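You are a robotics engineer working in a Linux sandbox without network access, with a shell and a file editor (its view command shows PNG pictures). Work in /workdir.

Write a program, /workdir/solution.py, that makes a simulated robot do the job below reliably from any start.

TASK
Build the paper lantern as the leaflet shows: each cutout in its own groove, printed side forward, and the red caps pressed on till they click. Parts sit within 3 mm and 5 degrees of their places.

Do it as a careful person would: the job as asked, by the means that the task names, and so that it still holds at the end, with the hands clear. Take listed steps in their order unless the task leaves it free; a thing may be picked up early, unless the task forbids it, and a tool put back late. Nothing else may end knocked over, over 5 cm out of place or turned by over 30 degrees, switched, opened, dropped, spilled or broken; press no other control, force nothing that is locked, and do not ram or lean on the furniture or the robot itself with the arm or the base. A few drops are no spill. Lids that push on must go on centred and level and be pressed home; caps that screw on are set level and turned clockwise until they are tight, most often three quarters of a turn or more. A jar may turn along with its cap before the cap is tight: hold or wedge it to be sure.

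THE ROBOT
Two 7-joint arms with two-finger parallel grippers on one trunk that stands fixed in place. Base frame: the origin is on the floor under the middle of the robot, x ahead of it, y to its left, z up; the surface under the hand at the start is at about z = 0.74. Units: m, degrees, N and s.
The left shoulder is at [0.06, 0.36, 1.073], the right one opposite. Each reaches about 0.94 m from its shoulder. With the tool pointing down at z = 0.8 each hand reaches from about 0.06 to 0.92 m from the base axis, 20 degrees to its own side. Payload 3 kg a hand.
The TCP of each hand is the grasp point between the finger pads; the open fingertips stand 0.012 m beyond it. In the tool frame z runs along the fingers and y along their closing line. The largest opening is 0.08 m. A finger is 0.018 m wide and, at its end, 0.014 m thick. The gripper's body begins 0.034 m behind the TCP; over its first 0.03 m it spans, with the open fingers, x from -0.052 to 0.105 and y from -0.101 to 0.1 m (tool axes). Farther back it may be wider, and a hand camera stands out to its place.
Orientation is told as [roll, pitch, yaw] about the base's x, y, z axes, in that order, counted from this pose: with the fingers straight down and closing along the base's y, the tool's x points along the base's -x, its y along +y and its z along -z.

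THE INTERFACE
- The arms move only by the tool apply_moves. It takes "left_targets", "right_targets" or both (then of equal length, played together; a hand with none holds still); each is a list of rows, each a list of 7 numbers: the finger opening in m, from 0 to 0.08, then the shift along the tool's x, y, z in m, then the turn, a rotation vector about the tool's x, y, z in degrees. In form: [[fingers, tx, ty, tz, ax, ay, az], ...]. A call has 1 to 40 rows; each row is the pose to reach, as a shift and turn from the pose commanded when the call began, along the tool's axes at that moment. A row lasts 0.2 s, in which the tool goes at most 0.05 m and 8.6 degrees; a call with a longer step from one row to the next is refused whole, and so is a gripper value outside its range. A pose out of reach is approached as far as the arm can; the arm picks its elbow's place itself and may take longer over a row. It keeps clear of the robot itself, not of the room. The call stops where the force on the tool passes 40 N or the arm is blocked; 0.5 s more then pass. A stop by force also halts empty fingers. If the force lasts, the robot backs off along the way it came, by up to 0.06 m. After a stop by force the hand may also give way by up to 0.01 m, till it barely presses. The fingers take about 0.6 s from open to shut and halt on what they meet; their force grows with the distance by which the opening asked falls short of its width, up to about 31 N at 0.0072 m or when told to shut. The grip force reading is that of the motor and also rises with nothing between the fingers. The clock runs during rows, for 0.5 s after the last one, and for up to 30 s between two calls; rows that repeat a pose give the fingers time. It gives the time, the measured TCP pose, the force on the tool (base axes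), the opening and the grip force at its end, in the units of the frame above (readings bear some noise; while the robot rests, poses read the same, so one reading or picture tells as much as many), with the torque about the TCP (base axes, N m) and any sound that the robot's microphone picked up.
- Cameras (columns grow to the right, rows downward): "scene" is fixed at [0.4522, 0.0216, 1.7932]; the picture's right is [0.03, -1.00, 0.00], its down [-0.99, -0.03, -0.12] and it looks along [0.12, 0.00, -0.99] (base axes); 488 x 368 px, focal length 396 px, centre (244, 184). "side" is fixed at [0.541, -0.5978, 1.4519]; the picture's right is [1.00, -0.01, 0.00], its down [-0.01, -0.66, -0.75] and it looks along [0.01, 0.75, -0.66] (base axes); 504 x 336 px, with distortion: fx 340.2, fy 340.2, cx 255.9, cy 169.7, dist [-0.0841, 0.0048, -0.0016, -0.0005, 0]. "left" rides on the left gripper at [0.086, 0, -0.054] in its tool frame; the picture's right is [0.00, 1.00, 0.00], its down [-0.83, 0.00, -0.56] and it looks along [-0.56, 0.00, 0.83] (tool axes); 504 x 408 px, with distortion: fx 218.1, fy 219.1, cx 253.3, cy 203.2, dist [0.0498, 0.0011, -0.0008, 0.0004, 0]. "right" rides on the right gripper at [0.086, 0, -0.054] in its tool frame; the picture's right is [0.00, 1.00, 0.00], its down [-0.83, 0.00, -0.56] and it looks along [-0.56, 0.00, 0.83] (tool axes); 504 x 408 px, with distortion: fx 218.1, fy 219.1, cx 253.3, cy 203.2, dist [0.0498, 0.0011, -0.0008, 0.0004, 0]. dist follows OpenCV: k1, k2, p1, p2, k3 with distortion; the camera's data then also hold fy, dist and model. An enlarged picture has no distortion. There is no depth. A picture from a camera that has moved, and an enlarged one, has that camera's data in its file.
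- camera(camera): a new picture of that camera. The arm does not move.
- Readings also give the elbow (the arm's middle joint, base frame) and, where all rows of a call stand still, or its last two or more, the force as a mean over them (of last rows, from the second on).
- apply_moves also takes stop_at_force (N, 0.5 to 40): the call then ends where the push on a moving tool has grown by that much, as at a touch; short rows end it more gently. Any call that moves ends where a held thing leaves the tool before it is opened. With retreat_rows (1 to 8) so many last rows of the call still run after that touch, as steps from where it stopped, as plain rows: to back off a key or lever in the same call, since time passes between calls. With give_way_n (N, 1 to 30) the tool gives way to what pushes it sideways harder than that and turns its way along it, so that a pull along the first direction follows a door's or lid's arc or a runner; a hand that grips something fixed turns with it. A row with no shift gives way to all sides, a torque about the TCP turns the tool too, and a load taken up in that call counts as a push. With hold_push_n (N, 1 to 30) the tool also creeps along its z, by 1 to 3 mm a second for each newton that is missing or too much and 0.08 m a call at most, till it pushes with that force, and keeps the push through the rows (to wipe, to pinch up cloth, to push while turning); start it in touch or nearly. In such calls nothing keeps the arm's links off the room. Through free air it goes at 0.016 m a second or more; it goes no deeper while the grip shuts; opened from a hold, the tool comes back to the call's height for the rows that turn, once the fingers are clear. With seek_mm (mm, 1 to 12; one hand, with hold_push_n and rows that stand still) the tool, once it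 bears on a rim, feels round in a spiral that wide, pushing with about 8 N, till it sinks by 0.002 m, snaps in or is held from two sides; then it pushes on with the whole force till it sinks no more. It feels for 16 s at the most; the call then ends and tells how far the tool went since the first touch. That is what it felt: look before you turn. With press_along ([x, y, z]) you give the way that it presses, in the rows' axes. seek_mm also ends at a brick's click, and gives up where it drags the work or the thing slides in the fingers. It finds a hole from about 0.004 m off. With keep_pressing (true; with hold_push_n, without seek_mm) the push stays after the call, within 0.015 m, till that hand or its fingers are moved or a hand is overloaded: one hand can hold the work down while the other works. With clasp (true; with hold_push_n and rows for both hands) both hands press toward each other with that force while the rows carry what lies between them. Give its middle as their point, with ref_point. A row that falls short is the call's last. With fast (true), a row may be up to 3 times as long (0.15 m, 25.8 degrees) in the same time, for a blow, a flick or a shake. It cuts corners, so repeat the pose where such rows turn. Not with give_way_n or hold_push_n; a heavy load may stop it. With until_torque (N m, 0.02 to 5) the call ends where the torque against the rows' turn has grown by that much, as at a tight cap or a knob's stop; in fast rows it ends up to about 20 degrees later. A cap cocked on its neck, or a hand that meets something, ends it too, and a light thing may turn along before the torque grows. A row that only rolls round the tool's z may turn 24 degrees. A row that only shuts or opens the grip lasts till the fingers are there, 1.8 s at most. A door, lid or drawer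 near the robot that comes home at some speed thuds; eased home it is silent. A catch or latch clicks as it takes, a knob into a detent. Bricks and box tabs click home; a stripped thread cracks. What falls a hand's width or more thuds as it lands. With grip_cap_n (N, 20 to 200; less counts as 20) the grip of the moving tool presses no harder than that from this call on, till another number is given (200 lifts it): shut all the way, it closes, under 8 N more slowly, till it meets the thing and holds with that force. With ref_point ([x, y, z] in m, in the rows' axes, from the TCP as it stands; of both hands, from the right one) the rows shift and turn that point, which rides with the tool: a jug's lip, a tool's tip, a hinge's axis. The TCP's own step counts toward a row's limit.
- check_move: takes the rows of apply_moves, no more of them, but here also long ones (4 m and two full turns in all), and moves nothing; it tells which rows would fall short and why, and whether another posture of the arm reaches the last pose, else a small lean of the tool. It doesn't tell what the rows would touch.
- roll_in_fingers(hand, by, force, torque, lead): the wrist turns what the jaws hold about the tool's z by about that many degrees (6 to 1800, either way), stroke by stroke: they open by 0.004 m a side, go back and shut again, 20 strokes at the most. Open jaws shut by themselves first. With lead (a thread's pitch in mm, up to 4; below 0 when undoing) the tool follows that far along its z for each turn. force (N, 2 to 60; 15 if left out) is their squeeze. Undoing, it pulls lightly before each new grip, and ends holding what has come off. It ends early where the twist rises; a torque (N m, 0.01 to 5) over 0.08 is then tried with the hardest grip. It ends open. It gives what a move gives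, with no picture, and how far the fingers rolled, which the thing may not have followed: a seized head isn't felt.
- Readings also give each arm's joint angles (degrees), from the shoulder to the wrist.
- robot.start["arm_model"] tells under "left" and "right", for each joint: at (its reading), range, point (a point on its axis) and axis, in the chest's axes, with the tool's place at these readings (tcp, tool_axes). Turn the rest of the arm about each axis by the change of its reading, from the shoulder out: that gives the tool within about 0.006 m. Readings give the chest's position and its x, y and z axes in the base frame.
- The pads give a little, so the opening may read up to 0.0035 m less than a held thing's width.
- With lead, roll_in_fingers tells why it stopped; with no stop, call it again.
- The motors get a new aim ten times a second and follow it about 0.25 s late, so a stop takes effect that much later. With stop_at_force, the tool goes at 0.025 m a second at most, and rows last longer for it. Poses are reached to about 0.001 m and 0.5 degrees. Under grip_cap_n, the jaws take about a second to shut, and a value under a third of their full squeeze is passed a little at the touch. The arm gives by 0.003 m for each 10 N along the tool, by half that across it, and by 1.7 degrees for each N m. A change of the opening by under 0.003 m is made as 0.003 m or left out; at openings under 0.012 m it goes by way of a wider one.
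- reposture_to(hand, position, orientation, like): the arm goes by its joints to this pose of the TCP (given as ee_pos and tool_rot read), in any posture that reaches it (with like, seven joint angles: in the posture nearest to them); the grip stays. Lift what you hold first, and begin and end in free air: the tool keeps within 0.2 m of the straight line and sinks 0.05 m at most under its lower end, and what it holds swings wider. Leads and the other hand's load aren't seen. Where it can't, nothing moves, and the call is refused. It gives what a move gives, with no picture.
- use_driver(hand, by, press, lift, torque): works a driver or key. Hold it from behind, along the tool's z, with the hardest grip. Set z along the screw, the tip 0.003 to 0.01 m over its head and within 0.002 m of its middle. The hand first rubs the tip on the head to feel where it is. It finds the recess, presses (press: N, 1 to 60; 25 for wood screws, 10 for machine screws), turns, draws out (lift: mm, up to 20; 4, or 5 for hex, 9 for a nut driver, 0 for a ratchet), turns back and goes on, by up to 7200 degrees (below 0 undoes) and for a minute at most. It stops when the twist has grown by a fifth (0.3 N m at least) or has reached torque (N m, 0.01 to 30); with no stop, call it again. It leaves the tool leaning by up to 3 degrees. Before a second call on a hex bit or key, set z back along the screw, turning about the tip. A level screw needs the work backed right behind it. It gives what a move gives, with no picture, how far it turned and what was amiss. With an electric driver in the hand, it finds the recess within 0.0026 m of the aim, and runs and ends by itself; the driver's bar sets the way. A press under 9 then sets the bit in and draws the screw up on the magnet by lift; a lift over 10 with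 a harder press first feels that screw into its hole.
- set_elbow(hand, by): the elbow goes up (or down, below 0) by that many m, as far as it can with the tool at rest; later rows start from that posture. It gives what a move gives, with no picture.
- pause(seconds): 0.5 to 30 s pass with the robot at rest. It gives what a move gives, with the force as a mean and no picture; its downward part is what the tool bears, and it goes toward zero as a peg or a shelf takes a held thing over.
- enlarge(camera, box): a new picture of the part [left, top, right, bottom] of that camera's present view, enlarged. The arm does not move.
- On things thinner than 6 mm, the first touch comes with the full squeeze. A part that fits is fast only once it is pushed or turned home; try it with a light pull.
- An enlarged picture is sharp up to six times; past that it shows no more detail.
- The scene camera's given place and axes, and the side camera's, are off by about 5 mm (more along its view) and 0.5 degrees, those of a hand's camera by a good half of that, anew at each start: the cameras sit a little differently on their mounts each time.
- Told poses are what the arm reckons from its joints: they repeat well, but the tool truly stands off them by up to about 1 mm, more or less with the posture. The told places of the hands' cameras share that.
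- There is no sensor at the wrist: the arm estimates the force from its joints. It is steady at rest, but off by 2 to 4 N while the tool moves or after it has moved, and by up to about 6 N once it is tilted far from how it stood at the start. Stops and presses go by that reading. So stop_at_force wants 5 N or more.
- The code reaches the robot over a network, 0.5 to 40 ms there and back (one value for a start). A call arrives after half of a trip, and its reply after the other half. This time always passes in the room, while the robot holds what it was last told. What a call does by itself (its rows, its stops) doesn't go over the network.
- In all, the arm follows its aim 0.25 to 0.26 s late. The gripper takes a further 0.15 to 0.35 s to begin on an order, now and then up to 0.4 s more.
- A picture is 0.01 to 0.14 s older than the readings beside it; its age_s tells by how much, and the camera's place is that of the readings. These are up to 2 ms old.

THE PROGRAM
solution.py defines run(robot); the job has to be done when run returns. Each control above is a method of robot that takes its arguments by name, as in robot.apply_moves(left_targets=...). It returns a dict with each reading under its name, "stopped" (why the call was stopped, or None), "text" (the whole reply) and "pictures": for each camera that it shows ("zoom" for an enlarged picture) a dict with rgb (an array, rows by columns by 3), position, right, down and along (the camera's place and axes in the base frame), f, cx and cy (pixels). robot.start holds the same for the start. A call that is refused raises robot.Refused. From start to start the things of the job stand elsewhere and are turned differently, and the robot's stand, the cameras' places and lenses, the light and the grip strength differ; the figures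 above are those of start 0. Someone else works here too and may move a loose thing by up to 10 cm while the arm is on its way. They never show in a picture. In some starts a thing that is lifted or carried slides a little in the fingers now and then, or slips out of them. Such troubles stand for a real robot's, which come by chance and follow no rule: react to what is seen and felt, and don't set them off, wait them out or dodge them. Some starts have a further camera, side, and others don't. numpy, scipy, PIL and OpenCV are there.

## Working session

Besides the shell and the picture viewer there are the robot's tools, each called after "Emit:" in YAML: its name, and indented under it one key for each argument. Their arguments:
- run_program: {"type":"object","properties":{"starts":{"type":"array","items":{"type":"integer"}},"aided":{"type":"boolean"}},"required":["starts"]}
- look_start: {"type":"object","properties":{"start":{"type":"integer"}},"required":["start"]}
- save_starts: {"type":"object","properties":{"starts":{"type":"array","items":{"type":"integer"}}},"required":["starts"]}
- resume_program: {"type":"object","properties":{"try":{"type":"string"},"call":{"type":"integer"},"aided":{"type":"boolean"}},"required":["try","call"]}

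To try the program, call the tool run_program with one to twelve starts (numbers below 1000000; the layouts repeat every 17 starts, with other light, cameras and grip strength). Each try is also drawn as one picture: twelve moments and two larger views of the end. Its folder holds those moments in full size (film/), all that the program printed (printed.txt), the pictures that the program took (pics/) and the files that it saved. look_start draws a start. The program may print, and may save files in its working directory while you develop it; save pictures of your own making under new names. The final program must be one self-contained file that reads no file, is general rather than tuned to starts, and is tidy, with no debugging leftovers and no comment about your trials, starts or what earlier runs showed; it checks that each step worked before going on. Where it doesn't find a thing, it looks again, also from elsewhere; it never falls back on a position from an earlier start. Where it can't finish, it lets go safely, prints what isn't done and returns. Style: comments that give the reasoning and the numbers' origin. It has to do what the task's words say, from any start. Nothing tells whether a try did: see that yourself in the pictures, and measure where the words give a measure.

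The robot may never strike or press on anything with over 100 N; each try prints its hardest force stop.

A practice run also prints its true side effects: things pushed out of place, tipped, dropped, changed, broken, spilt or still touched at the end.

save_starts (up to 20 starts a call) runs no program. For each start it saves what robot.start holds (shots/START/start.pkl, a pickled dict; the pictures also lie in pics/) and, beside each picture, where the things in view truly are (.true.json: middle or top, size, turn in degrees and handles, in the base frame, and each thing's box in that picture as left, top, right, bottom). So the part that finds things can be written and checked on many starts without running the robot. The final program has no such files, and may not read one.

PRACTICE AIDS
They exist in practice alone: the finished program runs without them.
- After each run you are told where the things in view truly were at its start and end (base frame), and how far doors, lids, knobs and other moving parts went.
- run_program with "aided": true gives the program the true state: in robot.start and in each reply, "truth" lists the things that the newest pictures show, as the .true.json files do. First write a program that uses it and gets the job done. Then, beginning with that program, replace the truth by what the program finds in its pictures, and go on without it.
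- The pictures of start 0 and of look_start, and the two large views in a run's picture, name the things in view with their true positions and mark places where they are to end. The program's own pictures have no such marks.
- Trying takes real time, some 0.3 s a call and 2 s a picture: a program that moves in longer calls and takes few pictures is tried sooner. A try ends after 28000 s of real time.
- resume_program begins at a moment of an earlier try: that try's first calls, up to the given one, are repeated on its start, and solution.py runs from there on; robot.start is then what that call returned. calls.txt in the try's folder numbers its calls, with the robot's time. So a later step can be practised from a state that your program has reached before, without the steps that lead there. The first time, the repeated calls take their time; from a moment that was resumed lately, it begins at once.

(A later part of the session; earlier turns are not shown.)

```bash
cd /workdir && cat src/55_finder.py src/58_planner.py
```

```text
# ----------------------------------------------------------------------------------------------
# Finding the things
# ----------------------------------------------------------------------------------------------

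# Shares of red and green in each card's colour.
CARD_COLOURS = {"diffuser": (0.36, 0.34), "star": (0.52, 0.39), "mountain": (0.19, 0.34), "forest": (0.14, 0.46),
                "village": (0.69, 0.19), "fir": (0.24, 0.48), "gate": (0.50, 0.34)}
# Camera places (hand, x, y) that cover the arms' reach; the later ones look behind tall things.
STATIONS = (("right", 0.58, -0.33), ("left", 0.58, 0.36), ("right", 0.55, -0.05), ("left", 0.62, 0.10),
            ("right", 0.66, -0.45), ("left", 0.66, 0.45), ("right", 0.40, -0.20), ("left", 0.40, 0.25))


class Finder:
    def __init__(self, bench):
        self.bench = bench

    def overviews(self):
        """Views from high above: from three stations first, then from one more each time."""
        views = []
        for side, x, y in STATIONS:
            hand = getattr(self.bench, side)
            self.bench.travel(hand, eye_pose(np.array([x, y, TABLE + 0.45]), 0, 17))
            views.append(hand.look())
            if len(views) >= 3:
                yield views

    def survey(self):
        """Find all that isn't known, looking from further stations while something is missing."""
        bench = self.bench
        for views in self.overviews():
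            if not bench.frame:
                self.find_frame(PlanView(views))
                if not bench.frame:
                    continue
                self.calibrate()
            plan = PlanView(views)
            if not bench.mat:
                self.find_mat(plan)
            self.find_stands(plan)
            self.find_loose(plan)
            if not self.missing():
                return
        raise Trouble("not found: " + ", ".join(self.missing()))

    def missing(self):
        names = [b.name for b in self.bench.parts] + [b.name for b in (self.bench.frame, self.bench.mat) if b]
        wanted = ("frame", "mat", "roof", "tealight", "tealight", "cap", "cap", *CARD_ORDER)
        return list((collections.Counter(wanted) - collections.Counter(names)).elements())

    def frame_in(self, view, T):
        """The frame as one picture has it, near this pose. The camera may be 10 mm off where it is told to sit."""
        frame = Body(FRAME, T, name="frame")
        snap([view], frame, grid_moves(spread(16, 2), spread(16, 2), spread(8, 4), about_z=spread(3, 3)), 1.2)
        snap([view], frame, grid_moves(spread(3, 1), spread(3, 1), spread(4, 2), about_z=spread(2, 1)), 0.5)
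        frame.outlines = fit([view], [frame.loosen((6, 6, 5, 1, 1, 3))], reaches=(2.5, 1.5, 0.8, 0.4))
        return frame

    def find_frame(self, plan):
        for T in plan.search(FRAME, ON_MAT, range(0, 360, 4), 3):
            view = self.bench.look_at(Body(FRAME, T, name="frame"), distance=0.32)
            frame = self.frame_in(view, T)
            if frame.support > 0.65:
                self.bench.frame, frame.colour = frame, colour_in(view, frame)
                return

    def calibrate(self):
        """Find how the cameras truly sit on the hands: so that the frame stands in one place
        from whichever side it is seen, and the fingers where they are."""
        bench, frame = self.bench, self.bench.frame
        marks = Body(finger_marks(WIDE_OPEN / 2 / MM), np.eye(4), hand=True)
        seen_at = {}
        for hand in sorted(bench.hands, key=lambda h: gap(h.T, frame.T)[0]):
            own = Body(FRAME, upright(*frame.T[:2, 3], ON_MAT, heading(frame.T)), (9, 9, 2, 0.4, 0.4, 3))
            toward = frame.T[:3, 3] - hand.shoulder
            yaws = np.degrees(np.arctan2(toward[1], toward[0])) + np.array([0, -80, 80])
            views = [bench.look_at(frame, 25, yaw + spread(10, 10), [hand], 0.30) for yaw in yaws]
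            fingers = hand.look(apply(hand.T, marks.shape.bounds))
            fingers.blockers = []
            free = [hand.mount] + [v.carrier.loosen(POSTURE) for v in views]
            for _ in range(3):    # a picture that misled in one round is set right by the better camera of the next
                outlines = [self.frame_in(view, own.T).outlines[0] for view in views]
                for outline in outlines:
                    outline.body = own
                for reach in (30, 15, 8, 4, 2):
                    solve(outlines, [own, *free], reach * MM)
                fit([*views, fingers], [own, marks], reaches=(3, 2, 1, 0.5), also_free=free)
                if own.support > 0.85 and marks.support > 0.6:
                    break
            seen_at[hand] = own.T
        # Each arm stands off its told poses by its own millimetre or so. Let them meet in the middle.
        middle = np.mean([T[:3, 3] for T in seen_at.values()], 0)
        for hand, T in seen_at.items():
            hand.base = pose(middle - T[:3, 3])
            frame.loosen(FLAT, hand.base @ T)

    def find_mat(self, plan):
        bench = self.bench
        mat = Body(MAT, plan.search(MAT, TABLE, np.arange(0, 180, 1.5), 1)[0], (8, 8, 1, 0.1, 0.1, 2), name="mat")
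        fit(plan.views, [mat], bench.bodies(), (6, 3, 2))
        if mat.support > 0.5:
            mat.T = upright(*mat.T[:2, 3], TABLE, heading(mat.T) + 180 * (mat.T[0, 1] < 0))    # its y points away
            # The leaflet stands 25 mm behind the mat and leans back by 20 degrees. Keep out of all that strip.
            steps = [box(-500, 500, 180 + 0.36 * z, 400, 0, z + 10, False) for z in range(0, 260, 10)]
            # The table ends at a wall, 225 mm beyond the mat's left end. 35 mm are left for the hand to turn in.
            wall = box(-700, -580, -700, 400, 0, 1000, False)
            bench.mat, bench.keep_out = mat, Body(Shape([*steps, wall]), mat.T)
            bench.keep_out.colour = (170, 162, 150)    # white paper, as the hands' cameras show it

    def find_stands(self, plan):
        """The two stands. Once all seven cards are seen, each gets the name that its colour suits best."""
        bench = self.bench
        if len(bench.stands) == 2:
            return
        loaded = {n: joined([(STANDS[n], np.eye(4))] + [(CARD, T) for T in slot_places(n)]) for n in STANDS}
        tried = [s.T for s in bench.stands]
        for T in plan.search(loaded[3], ON_MAT, range(0, 180, 3), 40):
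            if len(bench.stands) == 2 or len(tried) == 5:
                break
            if any(gap(T, other)[0] < 0.12 for other in tried) or not self.is_free(T):
                continue
            tried.append(T)
            T = T @ upright(0, 0, 0, 180 * (T[0, 1] < 0))    # its y away from the robot
            view = bench.look_at(Body(loaded[4], T, name="stand"), 38, [heading(T) + 90])
            for count in (4, 3):    # three slots would fit a part of four
                if self.read_stand(view, Body(loaded[count], T), count):
                    break
        if len(bench.stands) == 2:
            cards = [p for p in bench.parts if p.kind is CARDS]
            unlike = np.array([[shares(c.colour) - CARD_COLOURS[n] for n in CARD_ORDER] for c in cards])
            for i, j in zip(*linear_sum_assignment(np.sum(unlike ** 2, 2))):
                cards[i].name = CARD_ORDER[j]

    def read_stand(self, view, whole, count):
        """Fit a stand and its cards, and note each card's colour and printed side."""
        bench = self.bench
        for _ in range(2):
            snap([view], whole, grid_moves(spread(8, 2), spread(64, 2), about_z=spread(1.5, 1.5)), 1.2, bench.bodies())
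        stand = Body(STANDS[count], whole.T, FLAT, name="stand")
        cards = [Part(CARDS, whole.T @ T, "card") for T in slot_places(count)]
        for card in cards:
            snap([view], card, grid_moves(about_x=spread(4, 0.4)), 0.5, [stand, *cards])
            card.loosen((3, 1.5, 1, 3, 0.3, 1)).stand = stand
        fit([view], [stand, *cards], bench.bodies(), (3, 2, 1, 0.5))
        if min(b.support for b in [stand, *cards]) < 0.7:
            return False
        x, z = np.meshgrid(np.arange(-70, 70, 0.3), np.arange(CARD_HEIGHT - 7.5, CARD_HEIGHT - 1.5, 0.3))
        for card in cards:
            bar = sample(view.smooth, view.project(apply(card.T, np.dstack([x, 0 * x - 1, z]) * MM))[0])
            card.colour, light = np.median(bar, (0, 1)), bar.mean(2)
            # The print's snow stands out of the top bar by 14 % or more, the grain of a blank face by 3 %.
            card.blank = np.percentile(light - ndimage.median_filter(light, 15), 99.5) < 0.06 * light.mean()
        # The diffuser is blank on both sides. It counts as facing like the others.
        for card in cards:
            if np.linalg.norm(shares(card.colour) - CARD_COLOURS["diffuser"]) < 0.07:
                card.blank = np.mean([other.blank for other in cards if other is not card]) > 0.5
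        for card, slot in zip(cards, slot_places(count)):
            card.slot = slot @ upright(0, 0, 0, 180 * card.blank)
            card.loosen(CARDS.slack, stand.T @ card.slot)
        stand.colour = colour_in(view, stand, cards)
        bench.stands.append(stand)
        bench.parts += cards
        return True

    def search(self, part, likely):
        """Find a part that was dropped or moved, however it lies: near its last place, then further off.
        Till then it keeps its last pose, so that the hands stay as high as it can stand."""
        bench, others = self.bench, self.bench.bodies(part)
        spot = np.r_[part.middle[:2], ON_MAT + 0.05]
        place = Body(Shape([box(-120, 120, -120, 120, -50, 30)]), pose(spot), name=part.name)
        far = 0.3 if part.kind in (CARDS, ROOFS) else 0.7    # round things roll
        rounds = ((views, far) for views in itertools.islice(self.overviews(), 0, None, 2))
        for views, reach in itertools.chain([(bench.look_around(part, place, 0.38), 0.17)], rounds):
            for T in hunt(views, part, others, spot, reach, likely) if views else ():
                twin = Body(part.shape, T, name=part.name)
                points = apply(T, part.shape.skin)
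                afloat = np.min(points[:, 2] - bench.room(part, bench.keep_out).heights(points)) > 0.04
                if afloat or twin.middle[0] < 0.2 or twin.middle[2] < TABLE - 0.01:
                    continue
                close = bench.look_around(part, twin, 0.3)
                if close and self.pin_down(close, part, twin, others, likely):
                    part.loosen(part.kind.slack, bench.lifted(twin)).stand = None
                    if part.kind is CARDS:
                        bench.note_slot(part)
                    return
        raise DeadEnd(f"the {part.name} can't be found")

    def pin_down(self, views, part, twin, others, likely=()):
        """Bring the twin to the part's pose in close views, by its colour and then by its edges. Where some
        of it lies in shadow, its colour leads further astray. False if it isn't there."""
        twin.T, fits = hunt(views, part, others, twin.middle, 0.06, [twin.T, *likely])[0], []
        for _ in range(2):    # the second time from the best of the first
            for T in part.look_alikes(twin.T):
                for slack, reaches in ((4, (4, 2, 1, 0.6)), (15, (12, 8, 8, 4, 4, 2, 1, 0.6))):
                    fits.append(Body(part.shape, T, (slack,) * 3 + (3 * slack,) * 3, name=part.name))
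                    fit(views, fits[-1:], [b for b in others if b.shape is not CARD], reaches)
            # A cap turned over shows much the same outline, but would have to lie 6 mm deep in the floor.
            best = max(fits, key=lambda b: b.seen * (b.support - 0.55 - 0.04 * max(0, self.bench.sunk(b) / MM - 2)))
            twin.T = part.like_last(best.T)
            if part.kind is not ROOFS and not 0.45 < best.support < 0.75:
                break
        return best.support > 0.6 and best.seen >= 40

    def follow(self, body):
        """Find the frame or a stand, with what sits in it, near where it was."""
        bench, was = self.bench, body.T
        whole = joined([(b.shape, inverse(was) @ b.T) for b in [body, *bench.riders(body)]])
        for views in self.overviews():
            places = PlanView(views).search(whole, ON_MAT, heading(was) + spread(60, 3), 30)
            for T in [T for T in places if gap(T, was)[0] < 0.16][:3]:
                bench.put(body, T)
                view = bench.look_at(Body(whole, T, name=body.name), 30, distance=0.32, through=body)
                twin = Body(whole, T)
                moves = grid_moves(spread(14, 2), spread(14, 2), about_z=spread(3, 1.5))
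                snap([view], twin, moves, 1.2, bench.bodies(body, *bench.riders(body)))
                bench.put(body, twin.T)
                if bench.refit([view], body, 3, FLAT):
                    return
            bench.put(body, was)
        raise DeadEnd(f"the {body.name} can't be found")

    def is_free(self, T):
        """Whether no known thing, bar the mat, stands at this place."""
        return self.bench.room().margin(np.array([[*T[:2, 3], ON_MAT + 3 * MM]]), False) > 0

    def red_spots(self, plan):
        """Places of red spots of a cap's size, the reddest first."""
        spots = []
        for view in plan.views:
            image, covered = plan.redrawn(view, ON_MAT + 8 * MM)
            r, g, b = np.moveaxis(image, -1, 0)
            redness = (r - 2 * g + b) / (r + 10) * (r > b) * covered    # 0.7 for a cap, about 0 for wood
            stats, centres = cv2.connectedComponentsWithStats((redness > 0.3).astype(np.uint8))[2:]
            for area, centre in zip(stats[1:, cv2.CC_STAT_AREA] * (plan.CELL / MM) ** 2, centres[1:, ::-1]):
                top = np.r_[plan.CORNER + centre * plan.CELL, ON_MAT + 8 * MM]
                if 60 < area < 700 and view.visible(top[None], self.bench.bodies(self.bench.mat))[0]:
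                    spots.append((abs(area - 330), upright(*top)))
        return [T for _, T in sorted(spots, key=lambda spot: spot[0])]

    def find_loose(self, plan):
        """The roof, tealights and caps. Each candidate has to bear a close look."""
        bench = self.bench
        for kind, name in ((ROOFS, "roof"), (TEALIGHTS, "tealight"), (CAPS, "cap")):
            if name not in self.missing():
                continue
            if kind is CAPS:
                places = self.red_spots(plan)
            elif kind is ROOFS:
                places = plan.search(ROOF, ON_MAT - 3 * MM, range(0, 180, 4), 12)
            else:
                places = plan.search(Shape(lines=circle(0, 0, 20, 18.5)), ON_MAT - 3 * MM, [0], 12)
            tried = []
            for T in places:
                if name not in self.missing() or len(tried) == 4:
                    break
                if self.is_free(T) and all(gap(T, other)[0] > 0.015 for other in tried):
                    tried.append(T)
                    part = Part(kind, upright(*T[:2, 3], bench.floor_under(T[:3, 3]), heading(T)), name)
                    if self.examine(part):
                        bench.parts.append(part)

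    def examine(self, part):
        """Look closely at a loose part from two sides. It may lie aslant on the mat's edge."""
        bench = self.bench
        slack = {ROOFS: (4, 4, 4, 4, 4, 2), TEALIGHTS: (4, 4, 4, 15, 15, 0.01), CAPS: (4, 4, 4, 3, 3, 0.01)}[part.kind]
        first = bench.look_at(part, 20, distance=0.24)
        if part.kind is not CAPS:
            tilts = spread(4, 2) if part.kind is ROOFS else spread(24, 8)
            moves = grid_moves(spread(10, 2), spread(10, 2), spread(4, 4), about_x=tilts, about_y=tilts)
            snap([first], part, moves, 1.5, bench.bodies())
        if not bench.refit([first], part, 10, slack):
            return False
        yaw = heading(first.carrier.T @ pose(rotation=FINGERS_DOWN))
        second = bench.look_at(part, 25, [yaw + a for a in (-120, -90, -60, 60, 90, 120)], distance=0.24)
        fit([first, second], [part.loosen(slack)], bench.bodies(), (5, 4))
        found = bench.refit([first, second], part, 0, slack)
        part.colour = colour_in(first, part)
        part.loosen(part.kind.slack, bench.lifted(part))
        return found
# ----------------------------------------------------------------------------------------------
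# Choosing the hand and the grip
# ----------------------------------------------------------------------------------------------

# grasp: the tool's pose in the part's axes; width: mm between the pads; odd: the part has to be taken anew.
Plan = collections.namedtuple("Plan", "part hand grasp width odd")
CROWDING = {0: np.inf, 2: 8.0, 4: 4.0, 8: 1.0, 14: 0.0}    # cost of each margin (mm)
APPROACH = (0, 0.02, 0.04)    # the hand comes along its fingers; 40 mm back, they are clear of the part
MEETING = np.array([0.45, 0.0, 1.1])    # where the hands meet: midway between the arms, well above all


def opening_for(part, width):
    """How far the fingers open (m) to take a part where it is so wide (mm). A card's window leaves less room."""
    return (width + (part.kind.room if width == part.kind.width else 12)) * MM


def letting_go(kind, held):
    """How far above its seat a part is let go. The fingers don't fit between the cards, so a
    card slides the last bit of its groove, from where the fingertips are 1.5 mm above them."""
    if kind is not CARDS:
        return 0.0
    tips = apply(inverse(held), np.array([[-9, 0, FINGERTIP], [9, 0, FINGERTIP]]) * MM)
    return (CARD_HEIGHT + 1.5) * MM - tips[:, 2].min()


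def cheapest(hand, options, room, backs=(0,), limit=np.inf, sequel=None):
    """Of (cost, tool's pose, opening, choice), the best (cost, choice) under the limit, with strain and crowding
    added, and what `sequel(choice, limit)` says the next step would cost."""
    least, best = limit, None
    for cost, T, opening, choice in sorted(options, key=lambda option: option[0]):
        if cost >= least:
            break
        cost += hand.strain(T)
        if cost < least:
            cost += max(CROWDING[room.clearance(hand, backed(T, back), opening)] for back in backs)
        if cost < least and sequel:
            cost += sequel(choice, least - cost)
        if cost < least:
            least, best = cost, choice
    return (np.inf, None) if best is None else (least, best)


class Planner:
    def __init__(self, bench):
        self.bench = bench

    def best_seat(self, hand, kind, held, seats, room, limit=np.inf):
        options = []
        for seat in seats:
            T = self.bench.frame.T @ seat @ inverse(held)
            cost = hand.strain(shifted(T, UP * (kind.entry + 14) * MM))
            options.append((cost, shifted(T, UP * letting_go(kind, held)), (kind.width + 9) * MM, seat))
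        return cheapest(hand, options, room, limit=limit)

    def plan(self, parts, seats):
        """The easiest way to take one of these parts: so that it can go straight to a seat, else at all."""
        plan = self.direct(parts, seats) or self.odd(parts, seats)
        if not plan:
            raise DeadEnd(f"neither hand can get hold of the {parts[0].name}", parts[0])
        return plan

    def direct(self, parts, seats):
        least, best = np.inf, None
        for part in parts:
            kind, room, opening = part.kind, self.bench.room(part), opening_for(part, part.kind.width)
            for (grip, cost), hand in itertools.product(sorted(kind.grips, key=lambda g: g[1]), self.bench.hands):
                cost += gap(hand.T, part.T)[0]
                options = [(c, part.T @ turned @ grip, opening, turned @ grip) for turned, c in kind.turns]
                taking, grasp = cheapest(hand, options, room, APPROACH, least - cost)
                if grasp is not None:
                    setting, seat = self.best_seat(hand, kind, inverse(grip), seats, room, least - cost - taking)
                    if seat is not None:
                        least, best = cost + taking + setting, Plan(part, hand, grasp, kind.width, False)
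        return best

    def odd(self, parts, seats):
        least, best = np.inf, None
        for part, hand in itertools.product(parts, self.bench.hands):
            # The fingers point down or level, and steeply if they can.
            options = [(cost + 3 * (1 + T[2, 2]), T, opening_for(part, width), Plan(part, hand, G, width, True))
                       for G, cost, width in part.odd_grips() if (T := part.T @ G)[2, 2] < 0.1]
            taker = self.bench.other(hand)
            final = part.needs_hand_over(UP @ part.T[:3, :3]) and self.final_grips(taker, part.kind, seats)
            sequel = final and (lambda plan, limit: self.meeting(hand, inverse(plan.grasp), final, 15, limit)[0])
            cost, plan = cheapest(hand, options, self.bench.room(part), APPROACH, least, sequel)
            if plan:
                least, best = cost, plan
        return best

    def final_grips(self, hand, kind, seats):
        """(Cost, grip) of the grips with which a hand can set a part in, best first."""
        room = self.bench.room()
        grips = [(cost + self.best_seat(hand, kind, inverse(G), seats, room)[0], G) for G, cost in kind.grips]
        return sorted(grips, key=lambda grip: grip[0])

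    def meeting(self, giver, held, grips, margin, limit=np.inf):
        """How the other hand can take a part out of this one with one of these grips, keeping so many mm off:
        the cost, the giver's pose and the grip."""
        taker, best = self.bench.other(giver), (limit, None, None)
        for cost, grip in grips:
            beside = held @ grip    # the taker in the giver's axes
            if cost >= best[0] or not 50 < angle_between(beside[:3, 2], UP) < 170:
                continue
            skin = apply(beside, hand_skin(11)[::4])
            apart = min(gripper_shape(16).outside(skin).min(), HAND_REST.outside(skin).min()) / MM
            if apart < margin:
                continue
            # The two tools make a V, each coming from its own side. It may lean toward the robot and be turned.
            middle, across = unit(UP + beside[:3, 2]), unit(UP - beside[:3, 2])
            axes = np.column_stack([middle, across, np.cross(middle, across)])
            for lean, spin in itertools.product((0, 30, 60), (0, -25, 25, -50, 50)):
                R = turn((0, 90 - lean, 0)) @ turn((spin + 90 + 90 * giver.sign, 0, 0)) @ axes.T
                T = pose(MEETING - R @ beside[:3, 3] / 2, R)
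                total = cost + 0.2 * max(0, 30 - apart) + (lean + abs(spin)) / 40
                for hand, V in [(giver, T), (taker, T @ beside), *((taker, V) for V in viewpoints(T, held, grip))]:
                    total += hand.strain(V) / 2 if total < best[0] else 0
                if total < best[0]:
                    best = (total, T, grip)
        return best

    def standing_place(self, hand):
        """The tool's pose that sets its part down on a free spot, as nearly upright as it can; or None."""
        bench, part, room = self.bench, hand.held, self.bench.room()
        radius = np.linalg.norm(part.shape.bounds[0, :2]) + 0.04    # room for open fingers all round
        disc = np.array([(x, y, 0) for x in spread(1, 0.1) for y in spread(1, 0.1) if np.hypot(x, y) <= 1])
        # On the mat or just in front of it: other people's things stand further out.
        mat = apply(bench.mat.T, MAT.bounds)
        spots = [np.array([x, y, 0]) for x in np.arange(mat[:, 0].min() - 0.1, 0.72, 0.02)
                 for y in np.arange(mat[:, 1].min() + 0.04, mat[:, 1].max() - 0.04, 0.02)]
        spots = [p + UP * room.heights(p[None]) for p in spots if np.ptp(room.heights(p + radius * disc)) == 0]

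        def awkwardness(spot):
            """Best in front of the hand, and with nothing high within the 115 mm that a turning hand sweeps."""
            hemmed_in = room.heights(spot + 0.115 * disc).max() > ON_MAT + 0.04
            return np.linalg.norm(spot - (0.52, 0.2 * hand.sign, spot[2])) + 0.2 * hemmed_in

        spots = sorted((p for p in spots if p[2] < ON_MAT + MM), key=awkwardness)
        ways = [(25, hand.T[:3, :3])]    # as it lay
        if abs(part.T[1, 2]) < 0.1:    # held across its axis, it can be turned upright about the closing line
            ways += [(0.3 * abs(tilt), turn(tilt * part.T[1, :3]) @ part.T[:3, :3].T) for tilt in spread(60, 10)]
        options = []
        for (cost, R), yaw in itertools.product(ways, range(0, 360, 20)):
            R = turn((0, 0, yaw)) @ R
            points = apply(pose(rotation=R) @ part.T, part.shape.skin)
            options += [(cost + i / 5, T := pose(spot - (*points.mean(0)[:2], points[:, 2].min()), R),
                         hand.held_width + 14 * MM, T) for i, spot in enumerate(spots[:30:3])]
        return cheapest(hand, options, room, APPROACH)[1]

    def way_out(self, hand):
        """The direction in which to draw a card that lay anyhow: it may be wedged, or hooked on a pin."""
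        room, normal = self.bench.room(), (hand.T @ hand.held.T)[:3, 1]
        points = apply(hand.T, np.vstack([apply(hand.held.T, hand.held.patches()[0]), hand_skin(1)[::8]]))
        ways = [UP, unit(UP - 0.95 * normal * normal[2]), unit(UP + normal * np.sign(normal[2]))]
        return min(ways, key=lambda way: sum(np.sum((p := points + d * way)[:, 2] < room.heights(p) - 2 * MM)
                                             for d in np.arange(0.005, 0.06, 0.005)))


def viewpoints(T, held, grip):
    """From where the taker looks at what the giver (at T) holds: aslant from the side away from it, then straight."""
    grasp = T @ held @ grip
    away = np.sign(grasp[:3, 1] @ T[:3, 2]) or 1
    return [backed(grasp @ pose(rotation=turn((35 * away, 0, 0))), 0.17), backed(grasp, 0.1)]
```

```bash
cd /workdir && cat src/60_builder.py
```

```text
# ----------------------------------------------------------------------------------------------
# Building
# ----------------------------------------------------------------------------------------------

ALIGNED = 0.6    # degrees. Any turn of the tool misses by about 0.3, so a smaller error is only made up for by a shift


def in_frame(x, y, z, yaws):
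    return [upright(x * MM, y * MM, z * MM, yaw) for yaw in yaws]


def between_pads(part, held):
    """The pads turn a part square to them and bring it to the middle."""
    axis = held[:3, 1] if part.kind is CARDS else held[:3, 2]
    squared = (0, np.sign(axis[1]), 0) if part.kind is CARDS else axis * (1, 0, 1)
    held = pose(rotation=swing(axis, unit(squared))) @ held
    return shifted(held, (0, -held[1, 3], 0))


class Builder:
    def __init__(self, robot):
        self.bench = Bench(robot)
        self.finder, self.planner = Finder(self.bench), Planner(self.bench)

    # -- Taking a part

    def take(self, plan):
        """Look at the part from above and again from just over it, since it may have been moved; then lift it."""
        bench, part, hand = self.bench, plan.part, plan.hand
        corners = apply(part.T, part.shape.bounds)
        astray = part.kind is CARDS and not part.stand    # edge-on it would tell less than the search has
        bench.rise(hand)
        hand.opening = opening_for(part, plan.width)
        bench.travel(hand, shifted(backed(part.T @ plan.grasp, APPROACH[-1]), UP * 0.05))
        views = [] if astray else [hand.look(corners)]
        for body in filter(None, (part.stand, part)):
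            if views and not bench.refit(views, body, 6):
                raise Trouble(f"the {body.name} isn't where it was", body)
        if not hand.move(backed(part.T @ plan.grasp, APPROACH[-1]), rest=2, stop_at_force=TOUCH):
            raise Trouble(f"something is in the way above the {part.name}", part)
        if views:
            views.append(hand.look(corners))
            if not (bench.refit(views[-1:], part, enough=0.55) and bench.refit(views, part)):
                raise Trouble(f"the {part.name} isn't where it was", part.stand or part)
        self.close_on(plan)
        part.rested_at = hand.T @ part.T
        if astray:
            hand.move(shifted(hand.T, 0.06 * self.planner.way_out(hand)), step=0.005, give_way_n=TOUCH)
        bench.rise(hand)

    def close_on(self, plan):
        """Go the last bit along the fingers and shut them on the part."""
        part, hand, grasp = plan.part, plan.hand, plan.part.T @ plan.grasp
        hand.move(backed(grasp, 0.025))
        if plan.width != part.kind.width:
            # Across a bar or aslant: till it lies on the middle of the pads, or the fingertips touch what it lies on.
            # They mustn't bear on that while they shut, for they would jam.
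            if not hand.move(backed(grasp, -7 * MM), step=0.002, stop_at_force=5):
                hand.move(backed(hand.T, 0.4 * MM), rest=1)
            arrived = (inverse(grasp) @ hand.T)[2, 3] > -3 * MM
        else:
            # The force reading of a tilted tool may drift enough for a stop: what counts is how far it got.
            hand.move(grasp, rest=2, stop_at_force=TOUCH)
            arrived = gap(hand.T, grasp)[0] < 1.5 * MM
        if arrived:
            hand.set_opening(0.0)
        # The pads give by up to 3.5 mm, and may turn a round part to its usual width. On nothing they read under 1 mm.
        least = (plan.width if part.kind is CARDS else min(plan.width, part.kind.width)) - 4
        if not arrived or not least < hand.width / MM < plan.width + 2.5:
            hand.set_opening(opening_for(part, plan.width))
            hand.move(backed(grasp, APPROACH[-1]), step=0.01)
            raise Trouble(f"the fingers {'missed' if arrived else 'met something at'} the {part.name}", part)
        held = inverse(hand.reading()) @ part.T
        part.loosen(part.kind.slack, between_pads(part, held) if plan.width == part.kind.width else held)
        part.hand, part.stand, part.seat, part.shown, part.odd_grip = hand, None, None, False, plan.odd
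        hand.held, hand.held_width = part, hand.width

    # -- Taking it anew, if it can't be set in as it is held

    def set_down(self, hand, T=None):
        """Set the held part down with the tool at this pose, else where it was taken from."""
        part = hand.held
        T = part.rested_at @ inverse(part.T) if T is None else T
        self.bench.travel(hand, T)
        hand.move(shifted(T, UP * 0.02), stop_at_force=TOUCH)
        hand.move(shifted(T, UP * -3 * MM), step=0.005, stop_at_force=TOUCH)
        hand.forget_load()
        hand.set_opening(hand.held_width + 13 * MM)
        hand.move(backed(hand.T, APPROACH[-1]), step=0.01)
        return part

    def hand_over(self, giver, seats):
        """Pass the held part to the other hand, which takes it as it is to be set in."""
        bench, part, taker = self.bench, giver.held, self.bench.other(giver)
        for _ in range(3):
            _, T, grip = self.planner.meeting(giver, part.T, self.planner.final_grips(taker, part.kind, seats), 8)
            if T is None:
                raise DeadEnd(f"the {taker.side} hand can't take the {part.name} over")
            bench.travel(giver, T)
            expected, bounds = giver.T @ part.T, part.shape.bounds
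            corners, views = apply(expected, 1.4 * bounds - 0.4 * bounds.mean(0)), []
            taker.opening = WIDE_OPEN
            for viewpoint in viewpoints(giver.T, part.T, grip):
                bench.travel(taker, viewpoint, alone=False)
                views.append(taker.look(corners))
            views.append(giver.look(corners))
            views[-1].blockers = []
            twin = Body(part.shape, expected, name=part.name)
            part.T = expected
            seen = self.finder.pin_down(views, part, twin, giver.bodies() + bench.bodies())
            part.T = inverse(giver.reading()) @ (twin.T if seen else expected)
            distance, angle = gap(twin.T @ grip, expected @ grip)
            if seen and distance < 0.025 and angle < 15:
                break
            self.step_back(taker)
        else:
            raise Trouble(f"the {part.name} can't be made out in the fingers")
        taker.opening = opening_for(part, part.kind.width)
        held, part.T = part.T, twin.T
        try:
            taker.move(backed(twin.T @ grip, APPROACH[-1]), rest=2)
            self.close_on(Plan(part, taker, grip, part.kind.width, False))
        except Trouble as trouble:
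            part.T = held
            self.step_back(taker)
            raise Trouble(str(trouble))
        giver.held = None
        giver.set_opening(giver.held_width + 12 * MM)
        self.step_back(giver)
        return taker

    def step_back(self, hand):
        """Out from the meeting of the hands, and so far to the side that it can swing freely."""
        clear = backed(hand.T, 0.07)
        hand.move(clear, shifted(clear, (0, 0.12 * hand.sign, 0)), step=0.02)
        self.bench.park(hand)

    # -- Watching the part in the fingers. It can only slide between the pads: along x, along z and about y

    def measure_load(self, hand, view):
        """Measure the held part, starting from its pose at the grasp (`prior`). The depth of a small thing shows
        poorly, so the simplest account that fits is taken: it has stayed, slid straight down, or turned as well."""
        part = hand.held
        view.blockers.remove(part)
        twin = Body(joined([(part.shape, part.prior)]), np.eye(4), hand=hand, name=part.name)
        snap([view], twin, grid_moves(z=np.arange(-3, 18, 0.3)), 0.4)
        slid = abs(twin.T[2, 3]) > 1.2 * MM
        twin.loosen((0.7, 0.4, 0.4, 0.5, 1, 0.5), twin.T if slid else np.eye(4))
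        fit([view], [twin], reaches=(1.2, 0.8, 0.4))
        if twin.support < 0.75:
            slides = grid_moves(spread(6, 1.5), z=spread(12, 1.5), about_y=spread(24, 2))
            # With only its end left between the pads, it can rock and spin too.
            rocks = grid_moves(z=spread(6, 1.5), about_x=spread(8, 1), about_z=spread(6, 1.5))
            fine = grid_moves(spread(1, 0.5), z=spread(1.5, 0.5), about_y=spread(3, 1))
            for moves, blur in ((slides, 0.9), (rocks, 0.9), (slides, 0.9), (fine, 0.3)):
                snap([view], twin, moves, blur)
            fit([view], [twin.loosen((2, 0.7, 2, 2, 4, 2))], reaches=(4, 2.5, 1.5, 1, 0.6, 0.4))
        if twin.support < 0.6:
            part.odd_grip = True
            raise Trouble(f"the {part.name} can't be made out in the fingers")
        part.T = twin.T @ part.prior

    def card_in_place(self, hand, view):
        """The hand's camera sees its card edge-on: all that tells is where the near end's two corners are."""
        card = hand.held
        view.blockers.remove(card)
        x = np.sign((inverse(card.T) @ MOUNT)[0, 3]) * CARD_HALF
        lines = [((x, y - 0.2, z), (x, y + 0.2, z)) for y in (-0.4, 0, 0.4) for z in (0, CARD_HEIGHT)]
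        corners = Body(Shape(lines=lines), card.prior, (0.6, 0.01, 0.6, 0.01, 0.2, 0.01), hand, "corners")
        # Black out all of another hue than the card's end, so that edges behind it don't pass for its corners.
        own = sample(view.smooth, view.project(apply(view.place(corners), [(x * MM, 0, CARD_HEIGHT / 2 * MM)]))[0])
        unlike = np.linalg.norm((tint(view.smooth) - tint(own))[..., :2], axis=2, keepdims=True)
        view.smooth *= np.clip(2 - unlike / 3, 0, 1)
        fit([view], [corners], reaches=(1.5, 0.8))
        card.T = corners.T
        return corners.support > 0.8

    def show_card(self, hand):
        """Hold the card before the other hand's camera, which sees its face and so how it has slid."""
        bench, card = self.bench, hand.held
        other = bench.other(hand)
        other.opening = WIDE_OPEN
        bench.travel(hand, pose((0.42, 0.06 * hand.sign, 1.08), FINGERS_DOWN))
        bench.travel(other, eye_pose(np.array([0.42, 0.30 * other.sign, 1.17]), -90 * other.sign, -20), alone=False)
        twin = Body(joined([(CARD, card.T)]), hand.reading(), name=card.name)
        view = other.look(apply(twin.T, twin.shape.bounds), margin=25)
        holder = hand.bodies()
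        for reach, step, blur in ((16, 2, 1.5), (2, 0.5, 0.5)):
            snap([view], twin, grid_moves(spread(reach / 2, step), z=spread(reach, step),
                                          about_y=spread(1.25 * reach, step)), blur, holder)
        fit([view], [twin.loosen((3, 0.7, 3, 0.2, 2, 0.2))], holder, (2, 1, 0.6))
        if twin.support < 0.6:
            raise Trouble(f"the {card.name} can't be made out in the fingers")
        # One arm's told pose may be 2 mm off in the other's camera, so the card is measured from the finger on it.
        tool = Body(finger_back(other.sign), hand.reading(), (2, 0.01, 2, 0.01, 0.01, 0.01), name="finger")
        fit([view], [tool], reaches=(2, 1.2, 0.6))
        card.loosen(card.slack, between_pads(card, inverse(tool.T) @ twin.T @ card.T))

    # -- Setting it in

    def sight(self, hand, seat, reach=0.0):
        """Measure the frame and the held part in the same pictures, so that the camera's errors cancel."""
        part, frame = hand.held, self.bench.frame
        load = apply(hand.T @ part.T, part.shape.bounds)
        views = [hand.look(np.vstack([load, apply(frame.T, FRAME.bounds)]))]
        if part.kind is CARDS:
            end = np.sign((inverse(part.T) @ MOUNT)[0, 3])
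            near = np.array([[end * CARD_HALF, 0, 0], [end * CARD_HALF, 0, CARD_HEIGHT]]) * MM
            views.append(hand.look(apply(hand.T @ part.T, near), 25))
        else:
            views.append(hand.look(np.vstack([load, apply(frame.T @ seat, part.shape.bounds)]), 25))
        self.locate_frame(views, reach)
        if part.kind is not CARDS:
            self.measure_load(hand, views[-1])
        elif not self.card_in_place(hand, views[-1]) and not part.shown:
            before = part.prior
            self.show_card(hand)
            # If it hasn't slid, its corners just don't show against what lies behind them.
            distance, angle = gap(before, part.prior)
            if distance < 1.2 * MM and angle < 0.6:
                part.loosen(part.slack, before).shown = True
            return False
        return True

    def locate_frame(self, views, reach):
        bench = self.bench
        if not bench.refit(views, bench.frame, reach, FLAT, 0.55):
            raise Trouble("the frame isn't where it was", bench.frame)

    def above(self, hand, seat, height, aside=0.0):
        """The tool's pose that holds its part so many mm over the seat, and aside along the cards."""
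        place, held = self.bench.frame.T @ pose((aside * MM, 0, height * MM)) @ seat, hand.held.T
        if gap(hand.T @ held, place)[1] > ALIGNED:
            return place @ inverse(held)
        return shifted(hand.T, place[:3, 3] - (hand.T @ held)[:3, 3])

    def aim(self, hand, seats):
        """Bring the held part to 6 mm over the place where it enters the frame, and say which seat that is."""
        bench, part = self.bench, hand.held
        seat, far, height = None, True, part.kind.entry + 6
        for _ in range(10):
            if far:
                seat = self.planner.best_seat(hand, part.kind, part.T, seats, bench.room())[1]
                if seat is None:
                    part.odd_grip = True
                    raise Trouble(f"the {hand.side} hand can't bring the {part.name} to its place")
                bench.travel(hand, self.above(hand, seat, height))
            elif not hand.move(self.above(hand, seat, height), rest=2, stop_at_force=TOUCH):
                raise Trouble(f"something is in the way above the {part.name}'s place")
            far = not self.sight(hand, seat, 6 * far)
            distance, angle = gap(hand.T, self.above(hand, seat, height))
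            if not far and distance < 1.5 * MM and angle < ALIGNED:
                return seat
        raise Trouble(f"the {part.name} can't be lined up")

    def set_in(self, hand, seats, aside):
        """Lower the held part onto its seat and let go."""
        bench, part, kind = self.bench, hand.held, hand.held.kind
        seat = self.aim(hand, seats)
        end = letting_go(kind, part.T) / MM
        hand.move(self.above(hand, seat, kind.entry + 5, aside), rest=1)
        # All but the cards go on till they touch down. A cap rubs on its pin, so it may push harder.
        hand.clicks = 0
        hand.move(self.above(hand, seat, end - 3 * (kind is not CARDS), aside), step=0.005,
                  stop_at_force=2 * TOUCH if kind is CAPS else TOUCH)
        short = (inverse(bench.frame.T @ seat) @ hand.reading() @ part.T)[2, 3] / MM - end
        if short > (5 if kind is CAPS else 2.5):
            part.shown = False    # the knock may have turned it in the fingers
            hand.move(shifted(hand.T, UP * (kind.entry + 6 - end - short) * MM), step=0.01)
            raise Trouble(f"the {part.name} caught {short:.0f} mm short of its seat")
        if kind is CAPS and not hand.clicks:
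            hand.move(hand.T, rest=8, hold_push_n=25)
        hand.forget_load()
        part.seat, part.T, part.clicked = seat, bench.frame.T @ seat, hand.clicks > 0
        hand.set_opening(max(kind.width + 9, 14) * MM)
        return part

    # -- Checking, and pressing home what isn't

    def seated(self, part):
        """Look whether a part that was let go sits at its place: aslant across the cards, so that its height shows."""
        bench, frame = self.bench, self.bench.frame
        close = bench.look_at(part, 25, heading(frame.T) + np.array([60, 90, 120, 240, 270, 300]), distance=0.25)
        hand = next(h for h in bench.hands if h.mount is close.mount)
        self.locate_frame([close, hand.look(apply(frame.T, FRAME.bounds))], 3)
        place = frame.T @ part.seat
        part.loosen(part.kind.slack, place)
        found = bench.refit([close], part, 0, enough=0.6)
        seen, part.T = part.T, place
        return found and gap(seen, place)[0] < 3 * MM and angle_between(seen[:3, 2], place[:3, 2]) < 4

    def press(self, part, force):
        """Push on the top of a part in the frame with shut fingertips."""
        bench = self.bench
        top = bench.frame.T @ part.seat @ pose((0, 0, part.shape.bounds[:, 2].max() + FINGERTIP * MM))
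        poses = [top @ tool_at(0, 0, spin, 0) for spin in range(0, 360, 30)]
        _, hand, T = min(((h.strain(T) + gap(h.T, T)[0], h, T) for h in bench.hands for T in poses), key=lambda o: o[0])
        bench.rise(hand)
        hand.opening, hand.clicks = 0.0, 0
        bench.travel(hand, shifted(T, UP * 0.03))
        hand.move(shifted(T, UP * -2 * MM), step=0.005, stop_at_force=TOUCH)
        hand.move(hand.T, rest=10, hold_push_n=force)
        part.clicked |= hand.clicks > 0
        hand.move(shifted(hand.T, UP * 0.04))

    def confirm(self, part):
        """Make sure of a part that has been set in. If it isn't there after all, it counts as lost."""
        if part.kind is CAPS and not part.clicked:
            self.press(part, 30)
        if not self.seated(part):
            if part.kind is not TEALIGHTS:    # whose top is its flame
                self.press(part, 10)
            if not self.seated(part):
                raise Trouble(f"the {part.name} doesn't sit in its place", part)
        if part.kind is CAPS and not part.clicked:
            raise Trouble("the cap didn't click")

    # -- The leaflet's steps

    def find_again(self, body, seats):
        """Look for a thing that was dropped or moved. A part may even have fallen into its place."""
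        if not isinstance(body, Part):
            return self.finder.follow(body)
        frame, body.seat = self.bench.frame, None
        self.finder.search(body, [body.rested_at, *(frame.T @ seat for seat in seats[::9])])
        for seat in seats:
            off = inverse(frame.T @ seat) @ body.T
            x, y, z = off[:3, 3] / MM
            if np.hypot(x, y) < 3 and z < body.kind.entry / 2 and np.linalg.norm(rotvec(off)) < 7:
                body.seat = seat

    def bring(self, name, seats, aside):
        """Go on with whatever it takes next to get a part of this name into one of the seats."""
        bench = self.bench
        hand = next((h for h in bench.hands if h.held), None)
        if not hand:
            plan = self.planner.plan([p for p in bench.parts if p.name == name and p.seat is None], seats)
            self.take(plan)
            hand = plan.hand
        if hand.held.odd_grip and hand.held.needs_hand_over(-hand.held.T[2, :3]):
            hand = self.hand_over(hand, seats)
        elif hand.held.odd_grip:
            part = self.set_down(hand, self.planner.standing_place(hand))
            raise Trouble(f"the {name} had to be set down to be taken anew", part)
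        return self.set_in(hand, seats, aside)

    def install(self, name, seats):
        """Bring one part of this name to one of those seats that are free. After a trouble, go on from what is left."""
        taken = [p.seat for p in self.bench.parts if p.name == name and p.seat is not None]
        seats = [s for s in seats if all(gap(s, other)[0] > 0.01 for other in taken)]
        part, lost, dead_ends = None, None, 0
        # A card has 0.9 mm to spare at each end. If it keeps catching, later attempts aim beside the middle.
        for aside in (0, 0, 0, 0, 0.7, -0.7, 0, 1.4, -1.4, 0):
            try:
                if lost:
                    self.find_again(lost, seats)
                    part, lost = lost if isinstance(lost, Part) else part, None
                if not part or part.seat is None:
                    part = self.bring(name, seats, aside)
                return self.confirm(part)
            except Trouble as trouble:
                print(f"A setback: {trouble}.")
                lost = trouble.lost or lost
                dead_ends += isinstance(trouble, DeadEnd)
                if dead_ends == 3:
                    break
        raise Trouble(f"the {name} couldn't be built in")

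    def build(self):
        """All the steps in the leaflet's order. However that ends, the hands then let go and get clear."""
        around = range(0, 360, 10)
        rings = [T for s in (-1, 1) for T in in_frame(s * RING_X, RING_Y, FLOOR, around)]
        pins = [T for s in (-1, 1) for T in in_frame(s * PIN_X, 0, WALL_TOP + ROOF_PLATE, around)]
        grooves = [(name, in_frame(0, (3 - i) * GROOVE_PITCH, FLOOR, [0])) for i, name in enumerate(CARD_ORDER)]
        walls = in_frame(0, 0, WALL_TOP, (0, 180))
        steps = [("tealight", rings)] * 2 + grooves + [("roof", walls)] + [("cap", pins)] * 2
        try:
            self.finder.survey()
            while steps:
                self.install(*steps[0])
                del steps[0]
            print("The lantern is built.")
        except Trouble as trouble:
            print(f"Stopping, since {trouble}. Not in place: {', '.join(name for name, _ in steps)}.")
        for hand in sorted(self.bench.hands, key=lambda h: not h.held):
            try:
                if hand.held:
                    self.set_down(hand)
                self.bench.park(hand)
            except Trouble as trouble:
                print(f"The {hand.side} hand isn't clear, since {trouble}.")


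def run(robot):
    Builder(robot).build()
```

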